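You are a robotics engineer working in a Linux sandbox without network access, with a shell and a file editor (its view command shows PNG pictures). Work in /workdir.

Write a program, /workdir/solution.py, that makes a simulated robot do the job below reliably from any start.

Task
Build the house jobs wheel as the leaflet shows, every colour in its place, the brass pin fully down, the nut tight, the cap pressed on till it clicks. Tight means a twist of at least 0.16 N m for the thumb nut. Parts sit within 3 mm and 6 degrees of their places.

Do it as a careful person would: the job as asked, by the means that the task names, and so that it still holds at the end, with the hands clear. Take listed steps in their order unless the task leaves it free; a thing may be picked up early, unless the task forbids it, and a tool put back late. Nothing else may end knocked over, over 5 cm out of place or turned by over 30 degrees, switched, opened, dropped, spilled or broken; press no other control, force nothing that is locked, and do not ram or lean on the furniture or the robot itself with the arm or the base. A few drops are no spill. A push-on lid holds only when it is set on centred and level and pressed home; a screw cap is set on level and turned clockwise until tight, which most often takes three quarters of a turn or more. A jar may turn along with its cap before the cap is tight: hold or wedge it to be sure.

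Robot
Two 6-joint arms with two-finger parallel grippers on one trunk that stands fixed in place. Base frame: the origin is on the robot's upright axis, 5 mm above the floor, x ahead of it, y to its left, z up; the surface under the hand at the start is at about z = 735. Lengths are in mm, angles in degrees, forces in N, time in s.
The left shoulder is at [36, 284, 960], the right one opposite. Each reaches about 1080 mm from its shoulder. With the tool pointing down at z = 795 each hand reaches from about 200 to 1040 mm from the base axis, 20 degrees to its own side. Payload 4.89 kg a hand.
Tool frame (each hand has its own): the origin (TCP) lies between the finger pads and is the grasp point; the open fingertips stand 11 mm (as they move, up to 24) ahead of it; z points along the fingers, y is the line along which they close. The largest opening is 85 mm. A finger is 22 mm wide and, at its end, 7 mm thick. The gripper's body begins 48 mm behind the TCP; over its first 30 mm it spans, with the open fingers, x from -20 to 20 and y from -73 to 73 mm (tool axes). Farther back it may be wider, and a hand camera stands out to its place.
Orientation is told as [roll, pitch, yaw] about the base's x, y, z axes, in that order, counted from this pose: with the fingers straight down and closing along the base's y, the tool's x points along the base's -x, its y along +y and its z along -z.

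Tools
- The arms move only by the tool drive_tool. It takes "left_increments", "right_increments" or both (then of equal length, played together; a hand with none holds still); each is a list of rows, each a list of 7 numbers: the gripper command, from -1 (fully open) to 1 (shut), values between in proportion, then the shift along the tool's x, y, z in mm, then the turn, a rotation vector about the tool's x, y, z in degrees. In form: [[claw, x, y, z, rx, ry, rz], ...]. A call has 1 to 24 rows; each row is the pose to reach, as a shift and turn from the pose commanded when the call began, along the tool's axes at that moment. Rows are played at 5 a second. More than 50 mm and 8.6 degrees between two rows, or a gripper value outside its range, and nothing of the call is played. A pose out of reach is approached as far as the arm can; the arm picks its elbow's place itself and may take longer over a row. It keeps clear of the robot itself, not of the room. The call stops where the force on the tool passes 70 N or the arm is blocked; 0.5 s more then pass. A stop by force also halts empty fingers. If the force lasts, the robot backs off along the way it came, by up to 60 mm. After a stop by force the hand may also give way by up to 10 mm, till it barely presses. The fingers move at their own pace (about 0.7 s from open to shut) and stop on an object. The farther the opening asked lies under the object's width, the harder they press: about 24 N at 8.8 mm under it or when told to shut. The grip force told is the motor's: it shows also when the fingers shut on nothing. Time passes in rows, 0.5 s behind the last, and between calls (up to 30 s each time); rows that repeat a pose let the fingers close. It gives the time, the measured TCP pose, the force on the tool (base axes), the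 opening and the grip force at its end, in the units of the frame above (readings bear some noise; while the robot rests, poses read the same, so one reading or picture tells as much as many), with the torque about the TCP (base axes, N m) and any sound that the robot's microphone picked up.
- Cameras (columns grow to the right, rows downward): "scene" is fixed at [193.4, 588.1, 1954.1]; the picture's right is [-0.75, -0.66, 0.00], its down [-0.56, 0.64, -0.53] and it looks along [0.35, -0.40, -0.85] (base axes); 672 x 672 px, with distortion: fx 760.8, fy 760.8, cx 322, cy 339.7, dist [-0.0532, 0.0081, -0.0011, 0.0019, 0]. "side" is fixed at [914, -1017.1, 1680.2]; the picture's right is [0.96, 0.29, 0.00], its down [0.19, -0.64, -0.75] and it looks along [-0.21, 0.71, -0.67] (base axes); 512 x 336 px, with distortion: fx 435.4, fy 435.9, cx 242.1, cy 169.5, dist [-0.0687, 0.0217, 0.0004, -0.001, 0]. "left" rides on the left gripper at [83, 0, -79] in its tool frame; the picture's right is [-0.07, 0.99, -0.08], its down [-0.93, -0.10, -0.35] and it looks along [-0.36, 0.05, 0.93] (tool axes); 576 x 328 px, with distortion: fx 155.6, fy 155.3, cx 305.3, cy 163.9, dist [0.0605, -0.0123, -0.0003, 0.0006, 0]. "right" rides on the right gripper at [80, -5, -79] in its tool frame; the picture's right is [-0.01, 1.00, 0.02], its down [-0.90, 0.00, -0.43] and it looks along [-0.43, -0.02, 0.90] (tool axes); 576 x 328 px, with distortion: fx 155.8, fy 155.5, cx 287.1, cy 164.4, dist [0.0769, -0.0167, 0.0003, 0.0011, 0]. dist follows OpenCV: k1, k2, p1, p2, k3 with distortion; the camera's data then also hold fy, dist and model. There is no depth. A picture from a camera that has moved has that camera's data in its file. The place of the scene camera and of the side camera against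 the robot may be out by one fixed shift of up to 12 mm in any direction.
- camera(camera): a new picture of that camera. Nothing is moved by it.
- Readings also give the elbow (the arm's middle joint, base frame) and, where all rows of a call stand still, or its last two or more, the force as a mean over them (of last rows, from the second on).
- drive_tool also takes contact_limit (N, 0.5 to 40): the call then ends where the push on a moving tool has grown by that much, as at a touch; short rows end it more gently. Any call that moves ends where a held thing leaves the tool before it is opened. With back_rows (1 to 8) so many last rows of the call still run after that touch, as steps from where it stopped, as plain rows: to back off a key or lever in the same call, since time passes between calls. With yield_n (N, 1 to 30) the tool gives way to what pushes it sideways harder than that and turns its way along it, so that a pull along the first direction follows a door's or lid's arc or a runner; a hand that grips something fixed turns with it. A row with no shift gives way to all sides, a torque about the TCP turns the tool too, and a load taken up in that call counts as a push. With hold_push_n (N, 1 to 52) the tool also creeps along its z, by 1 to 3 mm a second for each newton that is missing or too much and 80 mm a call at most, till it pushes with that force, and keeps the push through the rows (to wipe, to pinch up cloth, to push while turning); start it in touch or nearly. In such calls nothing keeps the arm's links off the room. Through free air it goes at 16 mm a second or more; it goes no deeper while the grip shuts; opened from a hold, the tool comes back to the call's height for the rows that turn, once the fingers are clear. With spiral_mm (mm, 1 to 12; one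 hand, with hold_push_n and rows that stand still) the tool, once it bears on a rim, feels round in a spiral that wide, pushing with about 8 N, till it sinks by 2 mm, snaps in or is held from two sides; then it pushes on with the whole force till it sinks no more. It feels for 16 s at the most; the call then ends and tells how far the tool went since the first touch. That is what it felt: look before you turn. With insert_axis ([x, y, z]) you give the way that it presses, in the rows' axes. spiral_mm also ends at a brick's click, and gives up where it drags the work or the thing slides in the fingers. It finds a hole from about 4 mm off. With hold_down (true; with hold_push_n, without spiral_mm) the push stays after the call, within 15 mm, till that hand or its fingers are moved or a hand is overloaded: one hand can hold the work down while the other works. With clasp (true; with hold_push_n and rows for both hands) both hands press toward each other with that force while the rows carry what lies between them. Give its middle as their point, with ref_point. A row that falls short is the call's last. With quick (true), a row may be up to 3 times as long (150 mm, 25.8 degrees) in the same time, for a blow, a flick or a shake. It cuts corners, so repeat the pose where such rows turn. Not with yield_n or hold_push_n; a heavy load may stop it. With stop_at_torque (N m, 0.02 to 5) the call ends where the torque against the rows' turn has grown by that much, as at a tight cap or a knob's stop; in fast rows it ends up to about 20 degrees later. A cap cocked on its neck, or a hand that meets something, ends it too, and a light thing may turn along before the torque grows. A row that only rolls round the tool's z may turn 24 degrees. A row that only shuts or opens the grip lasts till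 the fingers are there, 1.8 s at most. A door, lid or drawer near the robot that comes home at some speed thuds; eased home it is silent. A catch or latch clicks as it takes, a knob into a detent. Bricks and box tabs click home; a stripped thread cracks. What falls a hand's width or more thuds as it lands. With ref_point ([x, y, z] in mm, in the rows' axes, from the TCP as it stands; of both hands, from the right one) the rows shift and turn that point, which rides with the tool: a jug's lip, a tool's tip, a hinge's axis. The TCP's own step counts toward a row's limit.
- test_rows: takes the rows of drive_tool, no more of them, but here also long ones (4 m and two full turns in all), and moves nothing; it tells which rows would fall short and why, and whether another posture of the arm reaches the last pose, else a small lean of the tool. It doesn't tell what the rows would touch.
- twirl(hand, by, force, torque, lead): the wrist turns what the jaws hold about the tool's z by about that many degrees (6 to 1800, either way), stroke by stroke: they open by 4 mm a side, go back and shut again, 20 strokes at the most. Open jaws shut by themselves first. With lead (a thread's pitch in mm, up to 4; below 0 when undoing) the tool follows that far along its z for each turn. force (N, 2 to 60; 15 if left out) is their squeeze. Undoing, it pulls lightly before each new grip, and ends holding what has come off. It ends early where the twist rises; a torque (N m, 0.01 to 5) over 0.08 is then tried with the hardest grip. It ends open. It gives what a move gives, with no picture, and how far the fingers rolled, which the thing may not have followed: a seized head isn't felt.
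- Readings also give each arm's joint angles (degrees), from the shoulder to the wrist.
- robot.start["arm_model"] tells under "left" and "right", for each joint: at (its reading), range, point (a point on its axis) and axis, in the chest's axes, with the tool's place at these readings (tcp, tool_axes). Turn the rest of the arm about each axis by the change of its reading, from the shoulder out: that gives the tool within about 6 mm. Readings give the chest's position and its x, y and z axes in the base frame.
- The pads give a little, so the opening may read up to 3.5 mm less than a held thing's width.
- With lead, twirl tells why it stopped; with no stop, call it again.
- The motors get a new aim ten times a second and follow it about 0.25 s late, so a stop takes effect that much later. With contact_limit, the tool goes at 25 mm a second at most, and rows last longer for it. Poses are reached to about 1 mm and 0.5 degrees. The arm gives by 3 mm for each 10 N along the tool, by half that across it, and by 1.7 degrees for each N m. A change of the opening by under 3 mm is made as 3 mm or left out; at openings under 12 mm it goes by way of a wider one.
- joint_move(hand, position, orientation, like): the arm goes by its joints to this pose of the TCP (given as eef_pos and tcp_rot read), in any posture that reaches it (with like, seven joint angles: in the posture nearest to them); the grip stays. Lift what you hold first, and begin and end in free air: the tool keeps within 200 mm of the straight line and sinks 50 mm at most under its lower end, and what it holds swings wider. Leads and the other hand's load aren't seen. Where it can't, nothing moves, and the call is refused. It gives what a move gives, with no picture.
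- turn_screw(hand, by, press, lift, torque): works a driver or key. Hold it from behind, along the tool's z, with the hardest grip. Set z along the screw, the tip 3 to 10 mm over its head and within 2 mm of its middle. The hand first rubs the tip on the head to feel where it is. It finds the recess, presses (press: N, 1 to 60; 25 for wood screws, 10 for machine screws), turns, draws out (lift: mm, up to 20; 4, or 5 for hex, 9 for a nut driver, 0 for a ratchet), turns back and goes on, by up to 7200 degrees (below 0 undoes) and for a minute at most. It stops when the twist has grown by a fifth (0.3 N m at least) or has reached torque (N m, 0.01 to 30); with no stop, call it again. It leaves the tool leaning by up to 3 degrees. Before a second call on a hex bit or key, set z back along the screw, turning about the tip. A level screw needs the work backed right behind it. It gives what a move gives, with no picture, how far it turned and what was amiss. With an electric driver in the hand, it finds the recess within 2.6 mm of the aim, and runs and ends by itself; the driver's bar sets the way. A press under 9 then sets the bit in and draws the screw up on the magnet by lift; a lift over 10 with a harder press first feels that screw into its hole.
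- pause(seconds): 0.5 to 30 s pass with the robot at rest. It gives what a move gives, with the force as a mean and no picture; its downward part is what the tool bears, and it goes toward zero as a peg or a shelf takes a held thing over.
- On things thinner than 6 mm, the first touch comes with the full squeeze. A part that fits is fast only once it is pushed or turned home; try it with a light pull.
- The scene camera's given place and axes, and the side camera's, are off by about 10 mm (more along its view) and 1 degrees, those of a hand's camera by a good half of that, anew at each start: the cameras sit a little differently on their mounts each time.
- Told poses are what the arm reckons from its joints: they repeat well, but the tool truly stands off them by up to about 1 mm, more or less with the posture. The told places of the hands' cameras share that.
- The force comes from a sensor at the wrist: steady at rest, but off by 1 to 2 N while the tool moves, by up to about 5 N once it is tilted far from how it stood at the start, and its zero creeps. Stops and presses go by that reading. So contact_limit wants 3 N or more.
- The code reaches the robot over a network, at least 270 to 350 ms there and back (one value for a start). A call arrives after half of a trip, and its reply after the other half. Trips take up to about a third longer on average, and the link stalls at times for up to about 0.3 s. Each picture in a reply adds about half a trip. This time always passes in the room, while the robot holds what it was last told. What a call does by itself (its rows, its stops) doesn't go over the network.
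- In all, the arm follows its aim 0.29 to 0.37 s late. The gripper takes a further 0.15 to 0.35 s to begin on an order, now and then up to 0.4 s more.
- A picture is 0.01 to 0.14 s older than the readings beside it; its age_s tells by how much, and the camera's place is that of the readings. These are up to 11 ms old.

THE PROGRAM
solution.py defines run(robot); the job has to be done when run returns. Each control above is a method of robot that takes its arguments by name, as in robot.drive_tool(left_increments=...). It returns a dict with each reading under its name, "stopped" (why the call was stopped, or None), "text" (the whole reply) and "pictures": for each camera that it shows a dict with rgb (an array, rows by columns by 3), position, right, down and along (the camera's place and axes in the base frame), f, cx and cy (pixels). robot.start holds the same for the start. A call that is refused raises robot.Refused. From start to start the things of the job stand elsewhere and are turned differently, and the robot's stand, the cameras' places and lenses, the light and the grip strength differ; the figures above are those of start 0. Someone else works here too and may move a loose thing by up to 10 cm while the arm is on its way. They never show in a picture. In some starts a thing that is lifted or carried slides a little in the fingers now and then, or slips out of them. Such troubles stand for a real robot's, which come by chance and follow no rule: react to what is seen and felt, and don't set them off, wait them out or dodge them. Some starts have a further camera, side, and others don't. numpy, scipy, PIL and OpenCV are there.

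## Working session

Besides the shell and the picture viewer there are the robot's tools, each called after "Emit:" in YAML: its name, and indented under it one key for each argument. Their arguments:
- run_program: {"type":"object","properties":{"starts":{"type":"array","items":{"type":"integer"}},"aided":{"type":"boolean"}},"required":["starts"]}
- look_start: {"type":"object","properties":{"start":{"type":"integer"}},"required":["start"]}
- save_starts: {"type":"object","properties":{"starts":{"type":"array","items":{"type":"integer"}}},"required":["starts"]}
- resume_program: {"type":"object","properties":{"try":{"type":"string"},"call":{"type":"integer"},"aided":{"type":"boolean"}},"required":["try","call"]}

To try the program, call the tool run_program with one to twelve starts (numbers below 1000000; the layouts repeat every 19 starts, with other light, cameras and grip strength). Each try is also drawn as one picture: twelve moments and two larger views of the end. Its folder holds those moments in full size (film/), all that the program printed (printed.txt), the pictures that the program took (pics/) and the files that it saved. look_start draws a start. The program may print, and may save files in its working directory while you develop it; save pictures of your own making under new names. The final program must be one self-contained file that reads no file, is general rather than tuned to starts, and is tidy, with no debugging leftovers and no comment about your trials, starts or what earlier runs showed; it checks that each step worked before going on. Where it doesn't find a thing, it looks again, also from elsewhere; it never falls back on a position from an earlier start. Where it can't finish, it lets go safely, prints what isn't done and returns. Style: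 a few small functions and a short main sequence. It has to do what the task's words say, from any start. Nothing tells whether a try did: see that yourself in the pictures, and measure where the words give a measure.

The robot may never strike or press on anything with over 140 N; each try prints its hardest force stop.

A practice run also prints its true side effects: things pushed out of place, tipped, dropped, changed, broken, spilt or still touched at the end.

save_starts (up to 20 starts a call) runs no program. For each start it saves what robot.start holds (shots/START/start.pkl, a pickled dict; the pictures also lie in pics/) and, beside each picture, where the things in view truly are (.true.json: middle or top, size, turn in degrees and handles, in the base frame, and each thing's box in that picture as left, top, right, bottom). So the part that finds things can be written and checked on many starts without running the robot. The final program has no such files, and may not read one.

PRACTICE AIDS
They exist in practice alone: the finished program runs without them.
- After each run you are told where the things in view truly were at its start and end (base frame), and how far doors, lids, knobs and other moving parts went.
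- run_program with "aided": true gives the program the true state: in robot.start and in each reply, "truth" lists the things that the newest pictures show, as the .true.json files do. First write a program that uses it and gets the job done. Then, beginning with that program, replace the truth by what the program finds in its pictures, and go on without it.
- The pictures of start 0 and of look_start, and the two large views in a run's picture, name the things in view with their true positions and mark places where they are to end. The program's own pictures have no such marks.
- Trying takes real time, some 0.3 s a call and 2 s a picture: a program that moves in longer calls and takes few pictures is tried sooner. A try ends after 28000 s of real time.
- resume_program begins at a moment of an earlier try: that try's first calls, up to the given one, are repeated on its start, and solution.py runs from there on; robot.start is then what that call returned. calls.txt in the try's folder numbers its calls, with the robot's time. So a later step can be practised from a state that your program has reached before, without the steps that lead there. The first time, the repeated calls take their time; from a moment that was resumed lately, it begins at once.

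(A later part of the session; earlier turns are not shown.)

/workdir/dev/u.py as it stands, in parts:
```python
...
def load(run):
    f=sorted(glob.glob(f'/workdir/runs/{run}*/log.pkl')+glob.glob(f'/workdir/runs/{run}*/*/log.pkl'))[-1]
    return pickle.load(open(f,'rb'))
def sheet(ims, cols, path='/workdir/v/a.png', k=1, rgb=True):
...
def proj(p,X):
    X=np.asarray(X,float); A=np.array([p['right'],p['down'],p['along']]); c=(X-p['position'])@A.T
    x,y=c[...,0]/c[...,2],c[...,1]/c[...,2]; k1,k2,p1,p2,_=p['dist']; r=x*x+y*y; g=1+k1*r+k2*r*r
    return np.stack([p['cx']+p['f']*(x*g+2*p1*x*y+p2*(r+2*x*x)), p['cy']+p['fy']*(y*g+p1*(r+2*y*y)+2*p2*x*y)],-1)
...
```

```bash
cd /workdir; cat dev/sol.py | sed -n 780,1100p
```

```text
def sits(bench, name, seat):
    """Whether the part that was just let go is seen on its seat and, if it is a large one, all the way down."""
    hand, shape = bench.hand, PARTS[name].shapes[0]
    hand.follow([raised(hand.aim, 55)])
    views = [hand.look(), see_board(hand, heading(hand.aim))]
    pose, share = align(views[1], shape, hand.board @ seat)
    if shape.step > 2:
        pose, share = refine(views, shape, pose, [Z, ROLL] if 'plate' in name else [Z], 0)
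    error, rim = inv(hand.board @ seat) @ pose, shell(shape, 0)[0]
    log('sits', share, difference(frame(), error)[[X, Y, YAW]], apply(error, rim)[:, Z].max(), apply(error, rim)[:, Z].min())
    check('part', hand.board @ seat)
    return share > .45 and norm(error[:2, 3]) < 3 and abs(apply(error, rim)[:, Z]).max() < 3.5


# ---------------------------------------------------------------- handling

def grasp(part, shape, hold, pitch, scale):
    """The hand's pose, in a part's frame, that takes it with the lowest fingertip corner at the shape's height."""
    off_centre = np.clip(pitch / 2, -7, 7)
    height = shape.low * scale + (11 - abs(off_centre)) * abs(np.sin(np.radians(pitch)))
    return hold @ scaling(1 / scale) @ frame(height * UP, 0, pitch) @ frame([-off_centre, 0, tip(part.width * scale)])


def plan(bench, hand, part, shape, pose, things, seats):
    """The grasp to take a part with, and the one of the seats to put it on, that leave the hand the most room."""
    opening, ground = part.width * hand.scale + SLACK, min(pose[Z, 3], hand.table + 45)
    things = np.r_[things, bench.assembly(pose[Z, 3] + shape.low)]
    built = bench.assembly((hand.board @ seats[0])[Z, 3] + part.shapes[0].low + 1)
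    pitches = (0, *range(-35, 36, 10)) if shape is part.shapes[0] else range(-60, 61, 5)
    grasps = [(grasp(part, shape, hold, pitch, hand.scale), norm(hold[:2, 3]) / 4)
              for hold in shape.holds for pitch in pitches]
    options = [(hand.cost(pose @ grip, opening, things, ground) + extra, grip) for grip, extra in grasps]
    least, choice, floor = np.inf, None, hand.table + 23 * (beside(frame(), seats[0][:3, 3]) < 0)
    for cost, grip in sorted(options, key=lambda option: option[0]):
        for seat in seats if cost < least else []:
            total = cost + hand.cost(hand.board @ seat @ inv(shape.upright) @ grip, opening, built, floor)
            if total < least:
                least, choice = total, (grip, seat)
    log('plan', least, min(o[0] for o in options), choice and (heading(pose @ choice[0]), np.degrees(np.arcsin(-unit(choice[0][:3, X])[Z])), heading(choice[1])))
    return choice


def pick(hand, shape, pose, views, grip, bumps):
    """Looks at the part once more from close by and takes it: its pose in the hand's frame."""
    hand.go(raised(pose @ grip, 58 - shape.low))
    close = hand.look()
    in_sight = close.sees(apply(pose, shape.outline[:, 0, :3])).mean() > .3
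    pose, share = locate([*views, close] if in_sight else views, shape, pose, hand.table)
    if share < .5:
        raise Trouble('the part has moved')
    check('part', pose @ shape.upright)
    hand.follow([raised(pose @ grip, 46 - shape.low)])
    hand.slide(pose @ grip, 4)
    if hand.pose[Z, 3] > (pose @ grip)[Z, 3] + 2.5:
        bumps.extend(apply(hand.pose, [[0, side * (hand.width / 2 + 4), 5 - tip(hand.width)] for side in (1, -1)]))
        raise Trouble('the fingers met something')
    hand.grip(0)
    held = inv(hand.pose) @ pose
    held[Y, 3] = inv(grip)[Y, 3]
    return held


def holds(hand, part):
    return abs(hand.width + 1 - part.width * hand.scale) < 3


def check_grip(hand, part):
    if not holds(hand, part):
        raise Trouble('the part is not in the hand')


def pass_over(bench, part, shape, held, seat):
    """Passes a plate that lay face down to the other hand, which takes it from its face: that hand's grasp."""
    giver, taker = sorted(bench.hands, key=lambda hand: hand is not bench.hand)
    flipped = held @ nudge([part.height, 180], [Z, ROLL])
    fingers = np.r_[oblong(-11, 11, giver.width / 2 + 4, -tip(giver.width)), HEELS]
    meeting = [max(470, giver.board[X, 3] - 220), 0, giver.table + 190]
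    offers = [frame(meeting, -60 * giver.sign, -75) @ turn for turn in turns(180)]
    for offer in sorted(offers, key=lambda pose: -(pose @ flipped)[Z, Z].round(1)):
        choice = plan(bench, taker, part, shape, offer @ flipped, apply(offer, fingers), [seat])
        if choice:
            giver.go(offer)
            taker.opening = 85
            taker.go(offer @ flipped @ choice[0] @ frame(60 * UP))
            taker.slide(offer @ flipped @ choice[0], 4, 8)
            taker.grip(0)
            bench.hand, idle = (taker, giver) if holds(taker, part) else (giver, taker)
            log('passed', giver.width, taker.width, giver.reply['left_ft_force'], taker.reply['left_ft_force'], taker.reply['left_joint angles'], taker.reply['right_joint angles'])
            idle.grip(85)
            idle.follow([idle.aim @ frame(60 * UP)])
            idle.park()
            bench.hand.follow([frame(bench.hand.aim[:3, 3])])
            if idle is giver:
                return choice[0]
    raise Trouble('the plate could not be turned over')


def sink(hand, height, pace, force, short=2.5):
    """Lowers the held part to a height, feeling for the way in where it catches, and tells whether it got there."""
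    hand.lower(height, pace)
    if hand.pose[Z, 3] > height + short:
        hand.push(force, 10)
    if hand.pose[Z, 3] > height + short:
        hand.push(max(10, force), 2, spiral_mm=3)
    log('sink', hand.pose[Z, 3] - height)
    return hand.pose[Z, 3] < height + short + 1


def wheel_play(bench, view):
    """How the wheel stands shifted and turned on the board."""
    board = bench.hand.board
    for name, seat in bench.built.items():
        if seat[Z, 3] + PARTS[name].height > 20 and name != 'wheel':
            view.hide(apply(board @ seat, shell(PARTS[name].shapes[0], 3).reshape(-1, 3)))
    wheel, share = align(view, PARTS['wheel'].shapes[0], board @ SEATS['wheel'])
    log('wheel', share, difference(board @ SEATS['wheel'], wheel)[[X, Y, YAW]])
    return inv(board) @ wheel @ inv(SEATS['wheel']) if share > .6 else frame()


def put(bench, name, shape, held, seat):
    """Carries the part to the board and slips it on to its seat."""
    hand, part = bench.hand, PARTS[name]
    seat, above = raised(seat, shape.rest) @ inv(shape.upright), (part.depth - shape.rest) * hand.scale
    force, short = float(np.clip(part.force, 8, 18)), 8 if above > 15 and not part.force else 2.5
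    for _ in range(2):
        check_grip(hand, part)
        view = see_board(hand, heading(hand.board @ seat @ inv(held)), apply(held, shell(shape, 3).reshape(-1, 3)))
        play = wheel_play(bench, view) if name == 'pin' or 'peg' in name else frame()
        hand.go(raised(hand.board @ play @ seat @ inv(held), above + 13))
        view = hand.look()
        check_grip(hand, part)
        if name != 'cap':  # the white cap doesn't show against the wheel
            held = in_hand(view, shape, held)
        check('held', hand.pose @ held @ shape.upright)
        goal = hand.board @ play @ seat @ inv(held)
        hand.follow([raised(goal, above + 7)])
        if sink(hand, goal[Z, 3] + max(above - 8, 1), 2, force):
            if abs(heading(play)) > 1:
                hand.slide(frame(apply(hand.board @ frame(yaw=-heading(play)), (play @ seat)[:3, 3])
                                 - (hand.board @ play @ seat)[:3, 3]) @ hand.aim, 1.5, 8)
            if hand.pose[Z, 3] < goal[Z, 3] + .5 or sink(hand, goal[Z, 3] - 1, 3.5 if above > 15 else 2, force, short):
                log('home', hand.pose[:3, 3] - goal[:3, 3])
                return hand.grip(hand.width + SLACK)
    raise Trouble(f'the {name} would not go on')


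def press(bench, name, seat):
    """Presses a part home with the shut fingertips, and tells whether it is down and, if it is the cap, has clicked."""
    hand, part = bench.use_over(seat), PARTS[name]
    top = apply(hand.board @ seat, part.height * UP)
    things = bench.assembly(top[Z] - 3)
    pose = min((frame(top + (tip(0) - 1.2) * UP, heading(hand.aim) + yaw) for yaw in range(0, 360, 30)),
               key=lambda option: hand.cost(option, 0, things, hand.table))
    hand.go(raised(pose, 60))
    hand.grip(0)
    hand.follow([raised(pose, max(shape.rest for shape in part.shapes) + 8)])
    hand.lower(pose[Z, 3] - 5, 2)
    if hand.reply['stopped']:
        hand.push(part.force, 12)
    if hand.pose[Z, 3] > pose[Z, 3] + 1:
        hand.push(52, 12)
    proud = hand.pose[Z, 3] - pose[Z, 3]
    log('pressed', proud, hand.clicked)
    hand.follow([raised(pose, 30)])
    return abs(proud) < 2.5 and (name != 'cap' or any(each.clicked for each in bench.hands))


def screw(hand, pace):
    """Turns the held nut down its thread by pace degrees a row, and tells whether it ran freely."""
    stroke = [hand.aim @ frame(-1.25 * hand.scale * turn / 360 * UP, -turn) for turn in np.arange(1, 15) * pace]
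    return hand.drive(stroke, stop_at_torque=TWIST)


def tighten(bench, name, seat):
    """Runs the nut down the post till it resists, and tells whether it then withstands a slow stroke too."""
    hand, part, snug = bench.use_over(seat), PARTS[name], False
    width, yaw = part.width * hand.scale, 161 - hand.posture(frame(hand.board[:3, 3]))[1]
    hand.opening = width + SLACK
    see_board(hand, yaw - 30)
    pose = frame(apply(hand.board @ seat, (part.shapes[0].rest + 3.5) * UP) + tip(width) * UP, yaw)
    hand.go(raised(pose, 25))
    hand.slide(pose, 4)
    for _ in range(16):
        hand.grip(0)
        if not holds(hand, part):
            break
        resists = not all(screw(hand, 2.3 if snug else 11.5) for _ in range(2))
        log('stroke', hand.pose[Z, 3] - pose[Z, 3], snug, resists)
        hand.grip(width + SLACK)
        if snug and resists:
            return True
        snug = resists
        hand.follow([frame(hand.aim[:3, 3], yaw)])
    hand.grip(width + SLACK)
    return False


def square_wheel(bench):
    """Pinches a peg at its very place, which turns the wheel to the middle of the play that the pin leaves it."""
    hand, peg, lead = bench.use_over(frame()), PARTS['red peg'], 0
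    opening, things = peg.width * hand.scale + SLACK, bench.assembly(hand.table + 35)
    for pinches in range(4):
        hand.opening = opening
        play = heading(wheel_play(bench, see_board(hand, 0)))
        if abs(play) < .8 + .2 * pinches:
            break
        lead -= play * (pinches > 0)
        poses = [hand.board @ frame(yaw=quarter + lead) @ PEG_SEAT @ grasp(peg, peg.shapes[0], hold, 0, hand.scale)
                 for quarter in QUARTERS for hold in turns(180)]
        pose = min(poses, key=lambda option: hand.cost(option, opening, things, hand.table))
        hand.go(raised(pose, 35))
        hand.slide(pose, 4)
        hand.grip(0)
        hand.grip(opening)


def set_down(bench, pose):
    """If the fingers are still shut, puts what they hold on the table and opens them."""
    hand = bench.hand
    if hand.opening == 0:
        try:
            hand.grip(0)
            if hand.width > 4:
                hand.go(raised(pose, 20))
                hand.lower(pose[Z, 3], 3)
        finally:
            hand.grip(hand.width + SLACK)
            bench.left.views, bench.right.views = [], []


def carry(bench, name, seat, found, bumps):
    """Takes a part to its seat. If no grasp serves for that, lays it down handier and tells that it isn't there yet."""
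    hand, part, (shape, pose, views) = bench.hand, PARTS[name], found
    things = clutter(views, shape, pose, hand.table)
    things = np.vstack([things[beside(hand.board, things) > 3], *bumps])
    choice = direct = plan(bench, hand, part, shape, pose, things, [seat @ turn for turn in part.turns])
    spare = frame([*bench.homes.setdefault(name, pose[:2, 3]), hand.table], heading(pose)) @ scaling(hand.scale)
    if not direct and len(part.shapes) > 1:
        beds = [inv(hand.board) @ frame([*bench.homes[f'{colour} plate'], hand.table], yaw) @ scaling(hand.scale)
                for colour in PLATES for yaw in range(120, 241, 30)]
        choice = plan(bench, hand, part, shape, pose, things, [bed @ part.shapes[1].upright for bed in beds])
    if not choice:
        raise Trouble(f'the {name} lies out of reach')
    grip, seat = choice
    try:
        held = pick(hand, shape, pose, views, grip, bumps)
        for view in bench.left.views + bench.right.views:
            view.hide(apply(pose, shell(shape, 0).reshape(-1, 3)))
        if 'plate' in name and not labelled(views, pose):
            grip = pass_over(bench, part, shape, held, seat)
            held = inv(grip)
        if direct:
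            put(bench, name, shape, held, seat)
    finally:
        set_down(bench, (spare if direct else hand.board @ seat @ inv(shape.upright)) @ grip)
    return bool(direct)


def fit_part(bench, name, seat):
    """Finds a part, puts it on its seat in the board's frame and makes sure that it sits there."""
    finish, bumps, tried = tighten if name == 'nut' else press if PARTS[name].force else sits, [], []
    for _ in range(10):
        log('=====', name)
        found = find_part(bench, name, tried)
        try:
            placed = carry(bench, name, seat, found, bumps)
        except Trouble as trouble:
            log('TROUBLE', trouble)
            continue
        if placed and finish(bench, name, seat):
            bench.built[name] = seat
            return
        bench.hand.views = []
    raise Trouble(f'the {name} could not be fitted')


def steps(plates, pegs):
    """The parts in the leaflet's order, each with its seat in the board's frame."""
    return {**{f'{colour} plate': turn @ frame(MID) for colour, turn in zip(plates, turns(90))}, **SEATS,
            **{f'{colour} peg': turn @ PEG_SEAT for colour, turn in zip(pegs, turns(90))}}


def prepare(bench):
    """Looks the bench over with both hands: the orders of the plates and of the pegs on the leaflet."""
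    hand = bench.use(bench.right)
    orders = read_leaflet(hand, find_board(hand))
    survey(hand)
    bench.left.leaflet = hand.leaflet
    find_board(bench.use(bench.left))
    return orders


def run(robot):
    bench = Bench(robot)
    try:
        for name, seat in steps(*prepare(bench)).items():
            fit_part(bench, name, seat)
        square_wheel(bench)
    except (Trouble, robot.Refused) as trouble:
        missing = ', '.join(name for name in PARTS if name not in bench.built) or 'squaring the wheel'
        print(f'Not done: {missing} ({trouble}).')
    with suppress(Trouble, robot.Refused):
        bench.hand.grip(bench.hand.opening or bench.hand.width + SLACK)
        bench.hand.park()


def log(*words):
    pass


def check(*words):
    pass
```

```bash
cd /workdir; ls runs | tail -15; ls runs/026_start2004; ls runs/026_start2004/pics | wc -l; ls runs/026_start2004/pics | grep png | tr '\n' ' '; cat runs/026_start2004/printed.txt; cat dev/u.py dev/rp.py; cat dev/t68.py
```

```text
025_start118
025_start119
025_start120
026_start2001
026_start2002
026_start2003
026_start2004
026_start2005
026_start2006
026_start2007
026_start2008
026_start2009
026_start2010
026_start2011
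026_start2012
calls.txt
film
film.png
pics
printed.txt
solution.py
360
000_left.png 000_right.png 000_scene.png 000_side.png 004_right.png 006_right.png 009_right.png 011_right.png 014_right.png 016_right.png 019_right.png 021_right.png 024_right.png 027_right.png 030_right.png 034_right.png 036_right.png 039_right.png 042_right.png 044_right.png 047_right.png 049_right.png 052_right.png 054_right.png 058_left.png 061_left.png 063_left.png 066_left.png 068_left.png 071_left.png 073_left.png 076_left.png 078_left.png 081_left.png 083_left.png 085_left.png 088_left.png 090_left.png 092_left.png 095_left.png 097_left.png 099_left.png 102_left.png 108_left.png 110_left.png 117_left.png 119_left.png 122_left.png 124_left.png 126_left.png 132_left.png 134_left.png 141_left.png 143_left.png 146_left.png 148_left.png 150_left.png 157_left.png 160_left.png 166_left.png 168_left.png 171_left.png 173_left.png 175_left.png 184_left.png 186_left.png 189_left.png 191_left.png 193_left.png 195_left.png 197_left.png 201_right.png 203_right.png 205_right.png 207_right.png 209_right.png 211_right.png 214_right.png 217_left.png 219_left.png 222_left.png 227_left.png 229_left.png 236_left.png 238_left.png 241_right.png 243_right.png 246_right.png 251_right.png 253_right.png 260_right.png 262_right.png 264_right.png 266_right.png 268_right.png 274_right.png 276_right.png 282_right.png 284_right.png 287_right.png 289_right.png 291_right.png 299_right.png 301_right.png 304_right.png 306_right.png 308_right.png 310_right.png 312_right.png 315_left.png 317_left.png 319_left.png 321_left.png 324_left.png 326_left.png 328_left.png 331_right.png 333_right.png 336_right.png 338_right.png 340_right.png 342_right.png 345_right.png 347_right.png 349_right.png 351_right.png 353_right.png 356_right.png 358_right.png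 360_right.png 362_right.png 364_right.png 366_right.png 368_right.png 370_right.png 373_left.png 375_left.png 378_left.png 380_left.png 382_left.png 384_left.png 386_left.png 389_right.png 391_right.png 394_right.png 396_right.png 398_right.png 400_right.png 402_right.png 404_right.png 407_right.png 409_right.png 411_right.png 413_right.png 415_right.png 417_right.png 419_right.png 421_right.png 423_right.png 425_right.png 428_right.png 431_left.png 433_left.png 435_left.png 437_left.png 439_left.png 441_left.png 443_left.png 447_right.png 449_right.png 451_right.png 453_right.png 455_right.png 457_right.png 460_right.png 462_right.png 464_right.png 466_right.png 468_right.png 470_right.png Not done: pin, washer, nut, cap, blue peg, green peg, yellow peg, red peg (the pin was not found).
import pickle, cv2, numpy as np, glob
def load(run):
    f=sorted(glob.glob(f'/workdir/runs/{run}*/log.pkl')+glob.glob(f'/workdir/runs/{run}*/*/log.pkl'))[-1]
    return pickle.load(open(f,'rb'))
def sheet(ims, cols, path='/workdir/v/a.png', k=1, rgb=True):
    ims=[cv2.resize(np.ascontiguousarray(i),None,fx=k,fy=k,interpolation=cv2.INTER_CUBIC if k>1 else cv2.INTER_AREA) if k!=1 else i for i in ims]
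    ims=[np.dstack([i]*3) if i.ndim==2 else i for i in ims]
    h=max(i.shape[0] for i in ims); w=max(i.shape[1] for i in ims)
    rows=(len(ims)+cols-1)//cols
    S=np.zeros((rows*h,cols*w,3),np.uint8)
    for n,i in enumerate(ims):
        S[n//cols*h:n//cols*h+i.shape[0], n%cols*w:n%cols*w+i.shape[1]]=np.clip(i,0,255)
    cv2.imwrite(path,S[:,:,::-1] if rgb else S)
def proj(p,X):
    X=np.asarray(X,float); A=np.array([p['right'],p['down'],p['along']]); c=(X-p['position'])@A.T
    x,y=c[...,0]/c[...,2],c[...,1]/c[...,2]; k1,k2,p1,p2,_=p['dist']; r=x*x+y*y; g=1+k1*r+k2*r*r
    return np.stack([p['cx']+p['f']*(x*g+2*p1*x*y+p2*(r+2*x*x)), p['cy']+p['fy']*(y*g+p1*(r+2*y*y)+2*p2*x*y)],-1)
def facing(p,X,half=25,k=6):
    X=np.array(X,float); d=X-p['position']; d/=np.linalg.norm(d); u=np.cross(d,[0,0,1]); u/=np.linalg.norm(u); v=np.cross(d,u)
    g=np.arange(-half*k,half*k)/k
    P=X+g[None,:,None]*u+g[:,None,None]*v
    m=proj(p,P).astype(np.float32)
    im=cv2.remap(p['rgb'],m,None,cv2.INTER_CUBIC)
    cv2.putText(im,'%d'%np.degrees(np.arcsin(-d[2])),(3,14),0,.5,(255,255,0),1)
    return im
import sys,pickle,importlib.util,numpy as np,cv2,glob,time,re
np.set_printoptions(precision=2,suppress=True,linewidth=170)
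import sol
from sol import *
from u import sheet
class Run:
    """views of a recorded run, with the calibration redone offline"""
    def __init__(s,name):
        s.dir=glob.glob('/workdir/runs/'+name)[0]; s.start,s.calls=pickle.load(open(s.dir+'/calls.pkl','rb')); s.log=open(s.dir+'/log.txt').read().split('\n')
        s.hands={d:Hand(s,d) for d in('left','right')}; num=lambda l:[float(x) for x in re.findall(r'-?\d+\.?\d*',l)]
        for l in s.log:
            if ' calibrated ' in l:
                x=num(l); h=s.hands[s.calls[int(x[0])-1][1]['camera']]
                if x[3]>.8: h.board=frame(x[4:7],x[7])@nudge([100*x[8]-100],[SCALE]); h.mount=h.told_mount@nudge(x[9:15]); h.table=x[6]-14*x[8]
            if ' leaflet 0' in l:
                x=num(l)[-6:]
                for h in s.hands.values(): h.leaflet=frame(x[:3],x[3])@nudge([x[4]/4.4-100],[SCALE])
    def pics(s,a=1,b=9999): return [i+1 for i,c in enumerate(s.calls) if c[0]=='camera' and a<=i+1<=b]
    def view(s,n):
        name,k,r=s.calls[n-1]; side=k['camera']; h=s.hands[side]; p=dict(r['pictures'][side]); p['rgb']=cv2.imdecode(p['rgb'],1)
        w=[c[2][side+'_gripper_width'] for c in s.calls[:n] if c[0]!='camera'][-1]
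        v=View(p,camera_pose(p)@inv(h.told_mount),h.mount,w,h.table,h.leaflet); v.truth=r.get('truth'); v.h=h; v.n=n; return v
    def sheet(s,ns,cols=3,k=.9,path='/workdir/v/a.png'):
        ims=[]
        for n in ns:
            im=s.view(n).rgb.astype(np.uint8); cv2.putText(im,str(n),(3,16),0,.6,(255,255,0),2); ims.append(im)
        sheet(ims,cols,path,k)
def show(v,seg,half=None,size=220,text=''):
    uv=v.project(seg); c=(uv.min((0,1))+uv.max((0,1)))/2; half=half or np.ptp(uv,axis=(0,1)).max()*.75+4
    s=size/2/half; g=(np.arange(size)-size/2)/s
    im=np.nan_to_num(v.pixels(np.stack(np.meshgrid(g,g),-1)+c)).clip(0,255).astype(np.uint8)
    for m,ok in zip((uv.mean(1)-c)*s+size/2,v.sees(seg.mean(1))): cv2.circle(im,tuple(np.round(m).astype(int).tolist()),1,(255,0,255) if ok else (0,120,255),-1)
    cv2.putText(im,text,(3,14),0,.42,(255,255,0),1); return im
def overlay(v,shape,pose,reach=2,text=''):
    im=v.rgb.copy(); im[v.clear==0]*=.6; im=im.astype(np.uint8)
    seg=silhouette(shape.outline,pose,v.eye); mid=v.project(seg).mean(1); seen=v.sees(seg.mean(1))
    for m in mid[seen]: cv2.circle(im,tuple(np.round(m).astype(int).tolist()),2,(255,0,0),-1)
    for m in v.edges(shape,pose,reach)[1]: cv2.circle(im,tuple(np.round(m).astype(int).tolist()),1,(0,255,0),-1)
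    cv2.putText(im,text,(3,16),0,.6,(255,255,0),2); return im
def zoom(v,shape,pose,reach=2,text='',size=220,half=None):
    seg=silhouette(shape.outline,pose,v.eye); uv=v.project(seg); c=(uv.min((0,1))+uv.max((0,1)))/2; half=half or np.ptp(uv,axis=(0,1)).max()*.75+4
    im=show(v,seg,half,size,text); s=size/2/half
    for m in (v.edges(shape,pose,reach)[1]-c)*s+size/2: cv2.circle(im,tuple(np.round(m).astype(int).tolist()),1,(0,255,0),-1)
    return im
def nums(l): return [float(a) for a in re.findall(r'-?\d+\.?\d*',l)]
from rp import *
import os,sys
# replay the look_over pairs through identify and compare with what was chosen before
for d in sorted(glob.glob('/workdir/runs/'+sys.argv[1])):
    d=os.path.basename(d); r=Run(d); name=None; out=[]; cnt=0; T=0
    for l in r.log:
        if '=====' in l: again=name==l.split('===== ')[1]; name=l.split('===== ')[1]
        if ' seek ' in l and ('peg' in name or name=='pin' or again):
            x=nums(l); n=int(x[0]); views=[r.view(n-2),r.view(n)]; h=views[0].h; part=PARTS[name]
            barred=[(h.board@s)[:3,3] for s in (SEATS['pin'],frame())] if 'peg' in name else []
            t=time.time(); f=identify(h,views,part,np.array(x[3:6]),(0,12,22,31) if again else (0,),barred); cnt+=1; T=max(T,time.time()-t)
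            k=f and [s is f[0] for s in part.shapes].index(True)
            if bool(f)!=(x[-2]>=.6) or f and (k!=x[-1] or norm(f[1][:3,3]-x[7:10])>1.5): out.append(f'   {n} {name} was {x[7:]} now {f and (f[1][:3,3],k)}')
    print(d,cnt,'%.0fs'%T); print('\n'.join(out)) if out else 0
```

```bash
cd /workdir; ls runs/026_start2010/pics | grep png | tr '\n' ' '; cut -c1-160 runs/026_start2010/calls.txt | tail -150 | head -70
```

```text
000_left.png 000_right.png 000_scene.png 000_side.png 004_right.png 006_right.png 009_right.png 011_right.png 014_right.png 016_right.png 019_right.png 021_right.png 024_right.png 027_right.png 030_right.png 032_right.png 035_right.png 037_right.png 039_right.png 042_right.png 045_right.png 047_right.png 051_left.png 054_left.png 056_left.png 059_left.png 061_left.png 064_left.png 066_left.png 069_left.png 071_left.png 074_left.png 076_left.png 078_left.png 081_left.png 083_left.png 085_left.png 088_left.png 090_left.png 092_left.png 095_left.png 101_left.png 103_left.png 110_left.png 113_left.png 115_left.png 118_left.png 120_left.png 126_left.png 129_left.png 134_left.png 136_left.png 139_left.png 141_left.png 144_left.png 149_left.png 152_left.png 158_left.png 160_left.png 163_left.png 165_left.png 167_left.png 173_left.png 175_left.png 182_left.png 184_left.png 187_right.png 189_right.png 192_right.png 201_right.png 203_right.png 205_right.png 207_right.png 209_right.png 211_right.png 213_right.png 217_left.png 219_left.png 221_left.png 223_left.png 225_left.png 227_left.png 230_left.png 233_right.png 235_right.png 237_right.png 243_right.png 245_right.png 251_right.png 254_right.png 256_right.png 258_right.png 260_right.png 265_right.png 268_right.png 274_right.png 276_right.png 279_right.png 281_right.png 283_right.png 288_right.png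 290_right.png 303_right.png 306_right.png 308_right.png 316_right.png 318_right.png 321_right.png 323_right.png 325_right.png 327_right.png 329_right.png 332_left.png 334_left.png 336_left.png 338_left.png 340_left.png 343_left.png 345_left.png 347_left.png 349_left.png 351_left.png 353_left.png 356_left.png 358_left.png 360_left.png 362_left.png 365_right.png 367_right.png 369_right.png 372_right.png 374_right.png 376_right.png 378_right.png 380_right.png 382_right.png 384_right.png 386_right.png 389_left.png 391_left.png 393_left.png 396_left.png 398_left.png 400_left.png 402_left.png 404_left.png 406_left.png 408_left.png 410_left.png 412_left.png 415_left.png 417_left.png 419_left.png 421_left.png 423_left.png 426_right.png 428_right.png 430_right.png 432_right.png 435_right.png 437_right.png 439_right.png 441_right.png 443_right.png 446_left.png 448_left.png 450_left.png 452_left.png 454_left.png 456_left.png 458_left.png 461_left.png 463_left.png 465_left.png 467_left.png 470_right.png 472_right.png 474_right.png 476_right.png 479_right.png 481_right.png 483_right.png 485_right.png 288 538.8 s drive_tool
289 542.3 s drive_tool
290 542.6 s camera
291 545.3 s drive_tool
292 545.5 s camera
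293 547.8 s drive_tool
294 548.1 s camera
295 550.0 s drive_tool
296 550.3 s camera
297 553.0 s drive_tool
298 553.2 s camera
299 555.5 s drive_tool
300 555.8 s camera
301 558.9 s drive_tool
302 559.2 s camera
303 565.4 s drive_tool
304 565.6 s camera
305 567.5 s drive_tool
306 567.8 s camera
307 574.5 s drive_tool
308 574.8 s camera
309 576.8 s drive_tool
310 577.1 s camera
311 584.0 s drive_tool
312 584.3 s camera
313 586.2 s drive_tool
314 586.5 s camera
315 592.7 s drive_tool
316 593.0 s camera
317 596.1 s drive_tool
318 596.4 s camera
319 603.4 s drive_tool
320 606.1 s drive_tool
321 606.4 s camera
322 608.5 s drive_tool
323 608.8 s camera
324 613.4 s drive_tool
325 613.7 s camera
326 615.8 s drive_tool
327 616.1 s camera
328 618.9 s drive_tool
329 619.2 s camera
330 621.9 s drive_tool
331 622.1 s camera
332 624.4 s drive_tool
333 624.7 s camera
334 626.7 s drive_tool
335 627.0 s camera
336 629.7 s drive_tool
337 630.0 s camera
338 632.3 s drive_tool
339 632.6 s camera
340 635.6 s drive_tool
341 635.9 s camera
342 637.8 s drive_tool
343 641.2 s drive_tool
344 641.4 s camera
345 644.1 s drive_tool
346 644.4 s camera
347 646.7 s drive_tool
348 647.0 s camera
349 648.9 s drive_tool
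350 649.1 s camera
351 651.8 s drive_tool
352 652.1 s camera
353 654.5 s drive_tool
354 654.8 s camera
355 657.9 s drive_tool
356 658.1 s camera
357 664.6 s drive_tool
```

```bash
cd /workdir/dev; cat > pv.py <<'E'
import sys,glob,cv2
from u import sheet
run=sys.argv[1]; k=float(sys.argv[2]); cols=int(sys.argv[3]); ims=[]
for n in sys.argv[4:]:
    f=glob.glob(f'/workdir/runs/{run}/pics/{int(n):03d}_*.png')[0]; im=cv2.imread(f); cv2.putText(im,n,(3,16),0,.6,(0,255,255),2); ims.append(im)
sheet(ims,cols,k=k,rgb=False)
E
python pv.py 026_start2004 1 3 287 289 291 299 301 304 306 308 310; ls ../runs/026_start2004/pics | head -12; cat ../runs/026_start2004/pics/289_right.json
```

```text
000_left.json
000_left.png
000_right.json
000_right.png
000_scene.json
000_scene.png
000_side.json
000_side.png
004_right.json
004_right.png
006_right.json
006_right.png
{"position": [809.5, -455.2, 956.4], "right": [-0.0334, 0.9995, 0.0028], "down": [0.8933, 0.0287, 0.4486], "along": [0.4483, 0.0175, -0.8937], "f": 188.9, "cx": 280.0, "cy": 166.4, "fy": 188.9, "dist": [0.0685, -0.0228, 0.0007, -0.0001, 0], "model": "radial", "age_s": 0.034}
```

View /workdir/v/a.png

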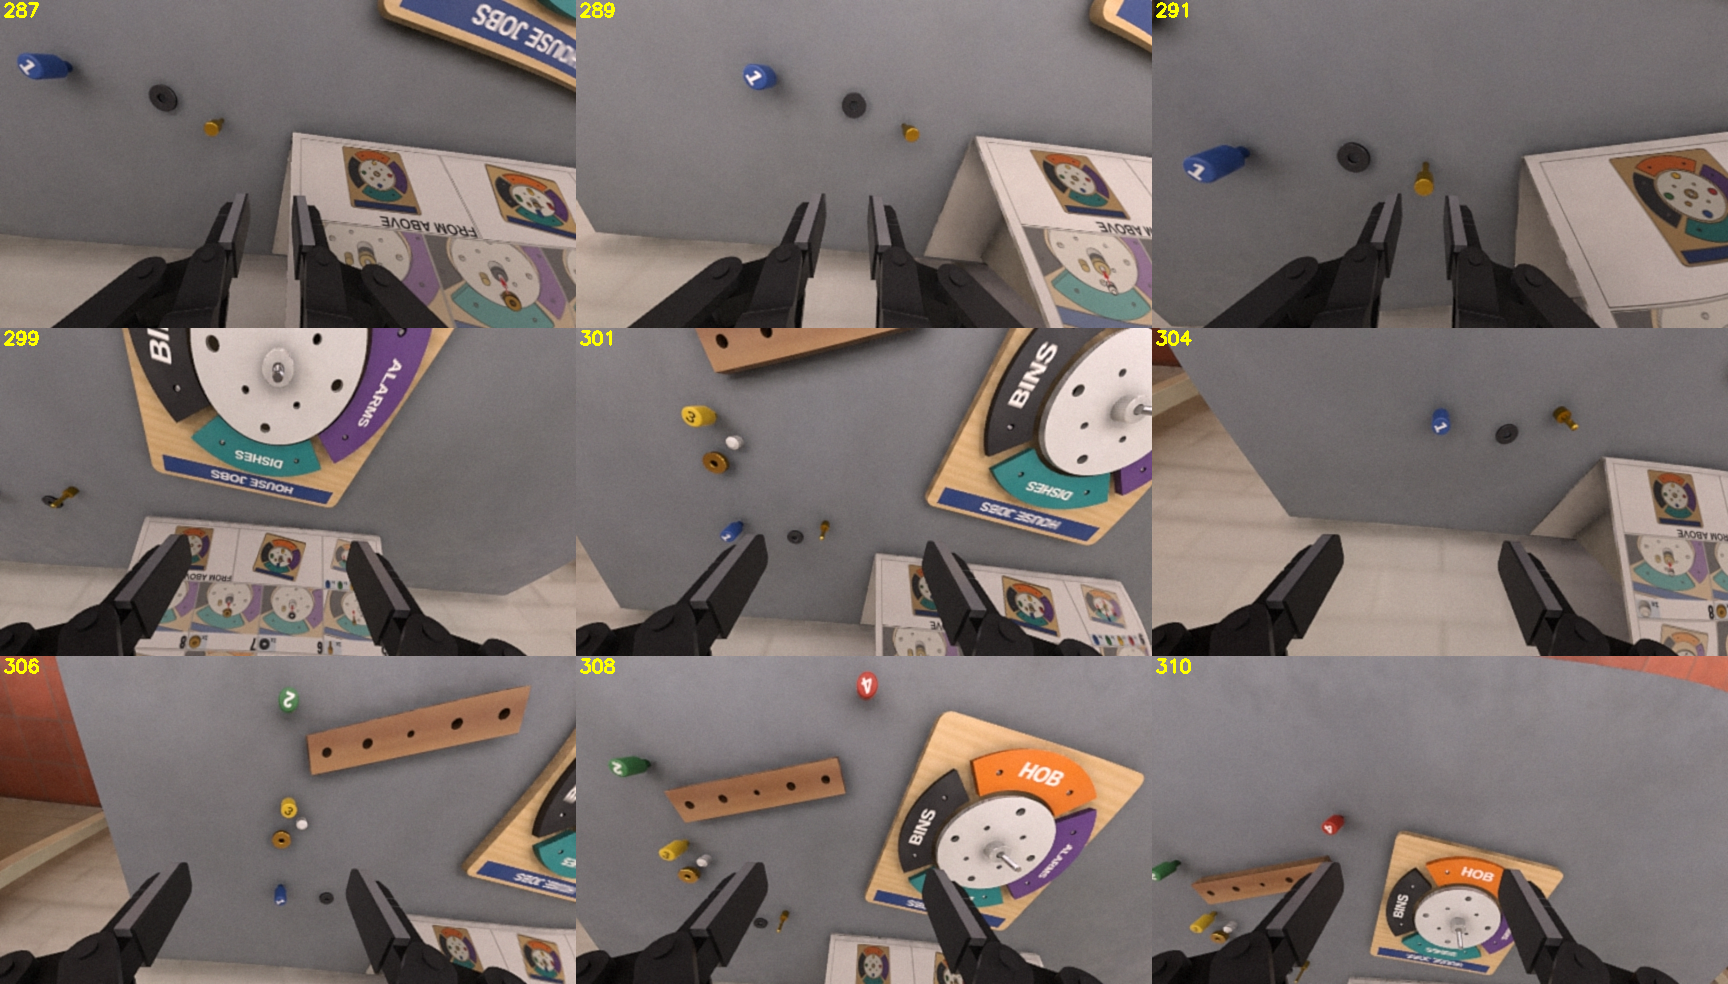

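```bash
cd /workdir/dev; python pv.py 026_start2010 1 3 303 306 308 316 318 321 323 325 327; sed -n 285,300p ../runs/026_start2004/calls.txt
```

```text
285 553.1 s drive_tool
286 553.4 s camera
287 564.1 s drive_tool
288 567.8 s drive_tool
289 568.1 s camera
290 570.9 s drive_tool
291 571.3 s camera
292 584.3 s drive_tool
293 584.6 s camera
294 586.7 s drive_tool
295 587.0 s camera
296 600.1 s drive_tool
297 600.4 s camera
298 602.4 s drive_tool
299 602.8 s camera
300 615.5 s drive_tool
```

View /workdir/v/a.png

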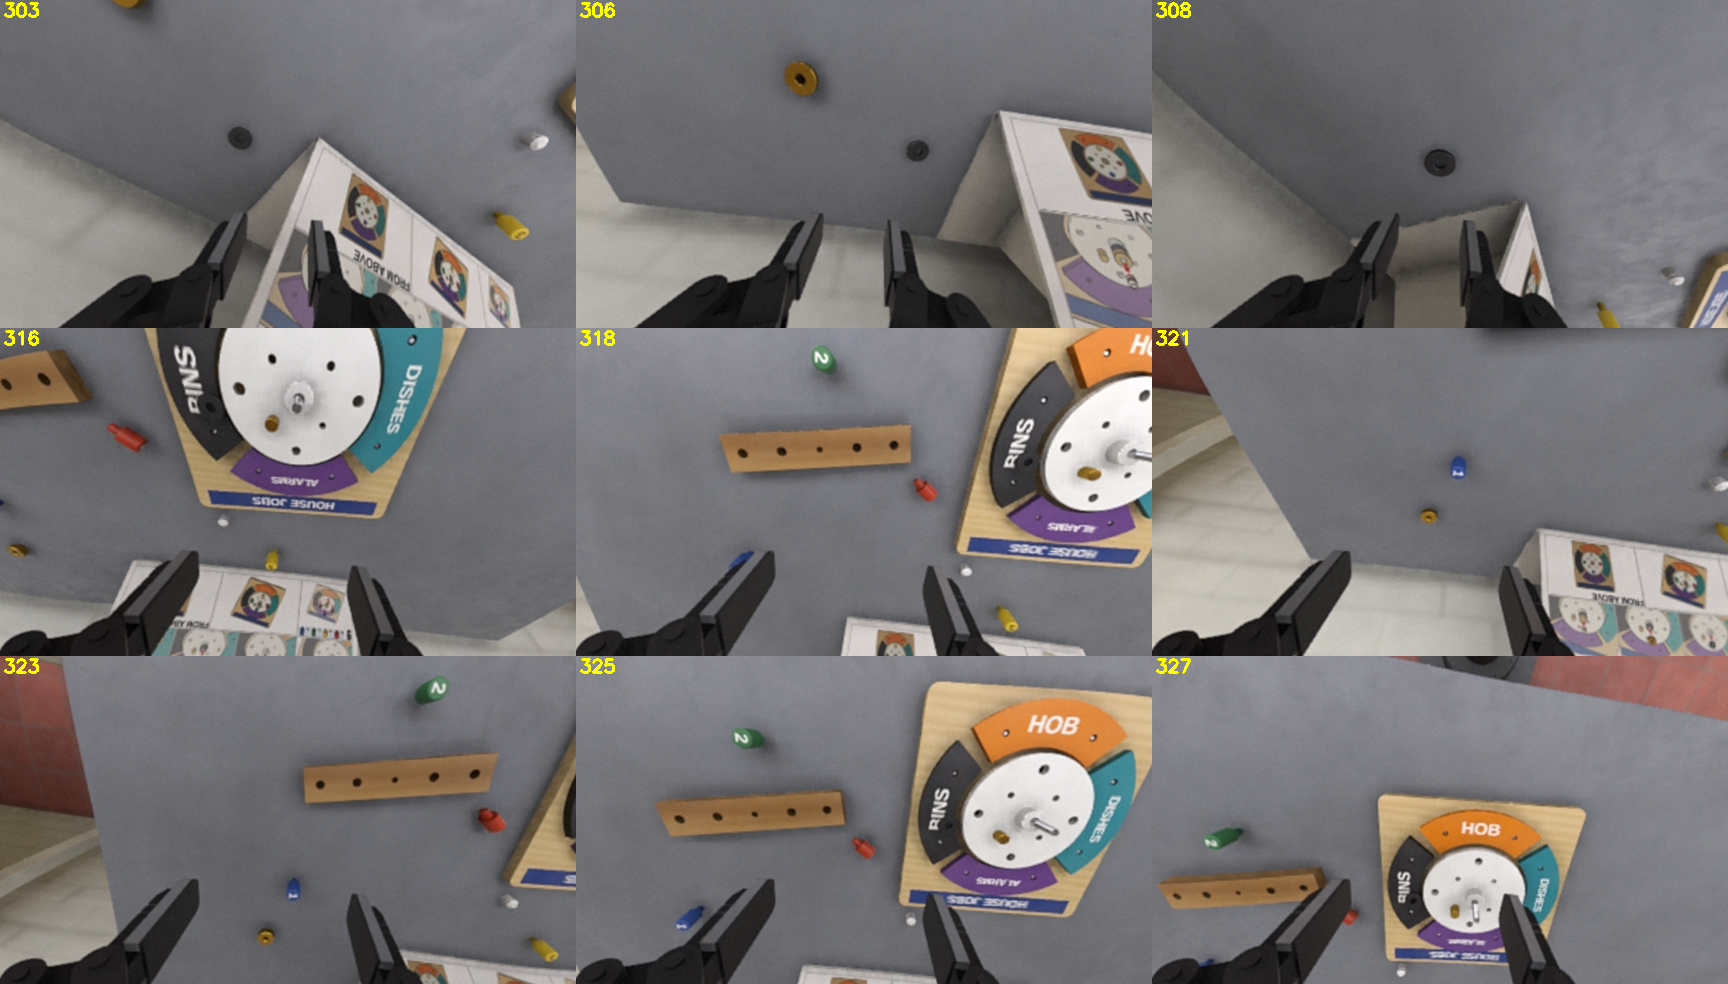

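```bash
cd /workdir/dev; cat > t80.py <<'E'
import sys,glob,cv2,json,numpy as np
from u import *
run=sys.argv[1]; X=np.array(eval(sys.argv[2]),float); a=int(sys.argv[3]); ims=[]
for f in sorted(glob.glob(f'/workdir/runs/{run}/pics/*.png')):
    n=int(f.split('/')[-1][:3])
    if n<a: continue
    p=json.load(open(f[:-4]+'.json')); im=cv2.imread(f)[:,:,::-1]
    if (X-p['position'])@p['along']<50: continue
    uv=proj(p,X); d=np.linalg.norm(X-p['position'])
    if not(20<uv[0]<556 and 20<uv[1]<308) or d>330: continue
    g=np.arange(-100,100)/100*35
    P=X+np.stack([*np.meshgrid(g,g),0*np.outer(g,g)],-1)
    c=cv2.remap(im,proj(p,P).astype(np.float32),None,cv2.INTER_CUBIC).astype(float)*float(sys.argv[4])
    c=c.clip(0,255).astype(np.uint8); cv2.putText(c,'%d d%d'%(n,d),(3,14),0,.5,(255,255,0),1); ims.append((d,c))
ims=[c for d,c in sorted(ims,key=lambda x:x[0])][:24]
sheet(ims,8)
E
python t80.py 026_start2010 '(569,-92,767)' 316 2.5
```

```text
(no output)
```

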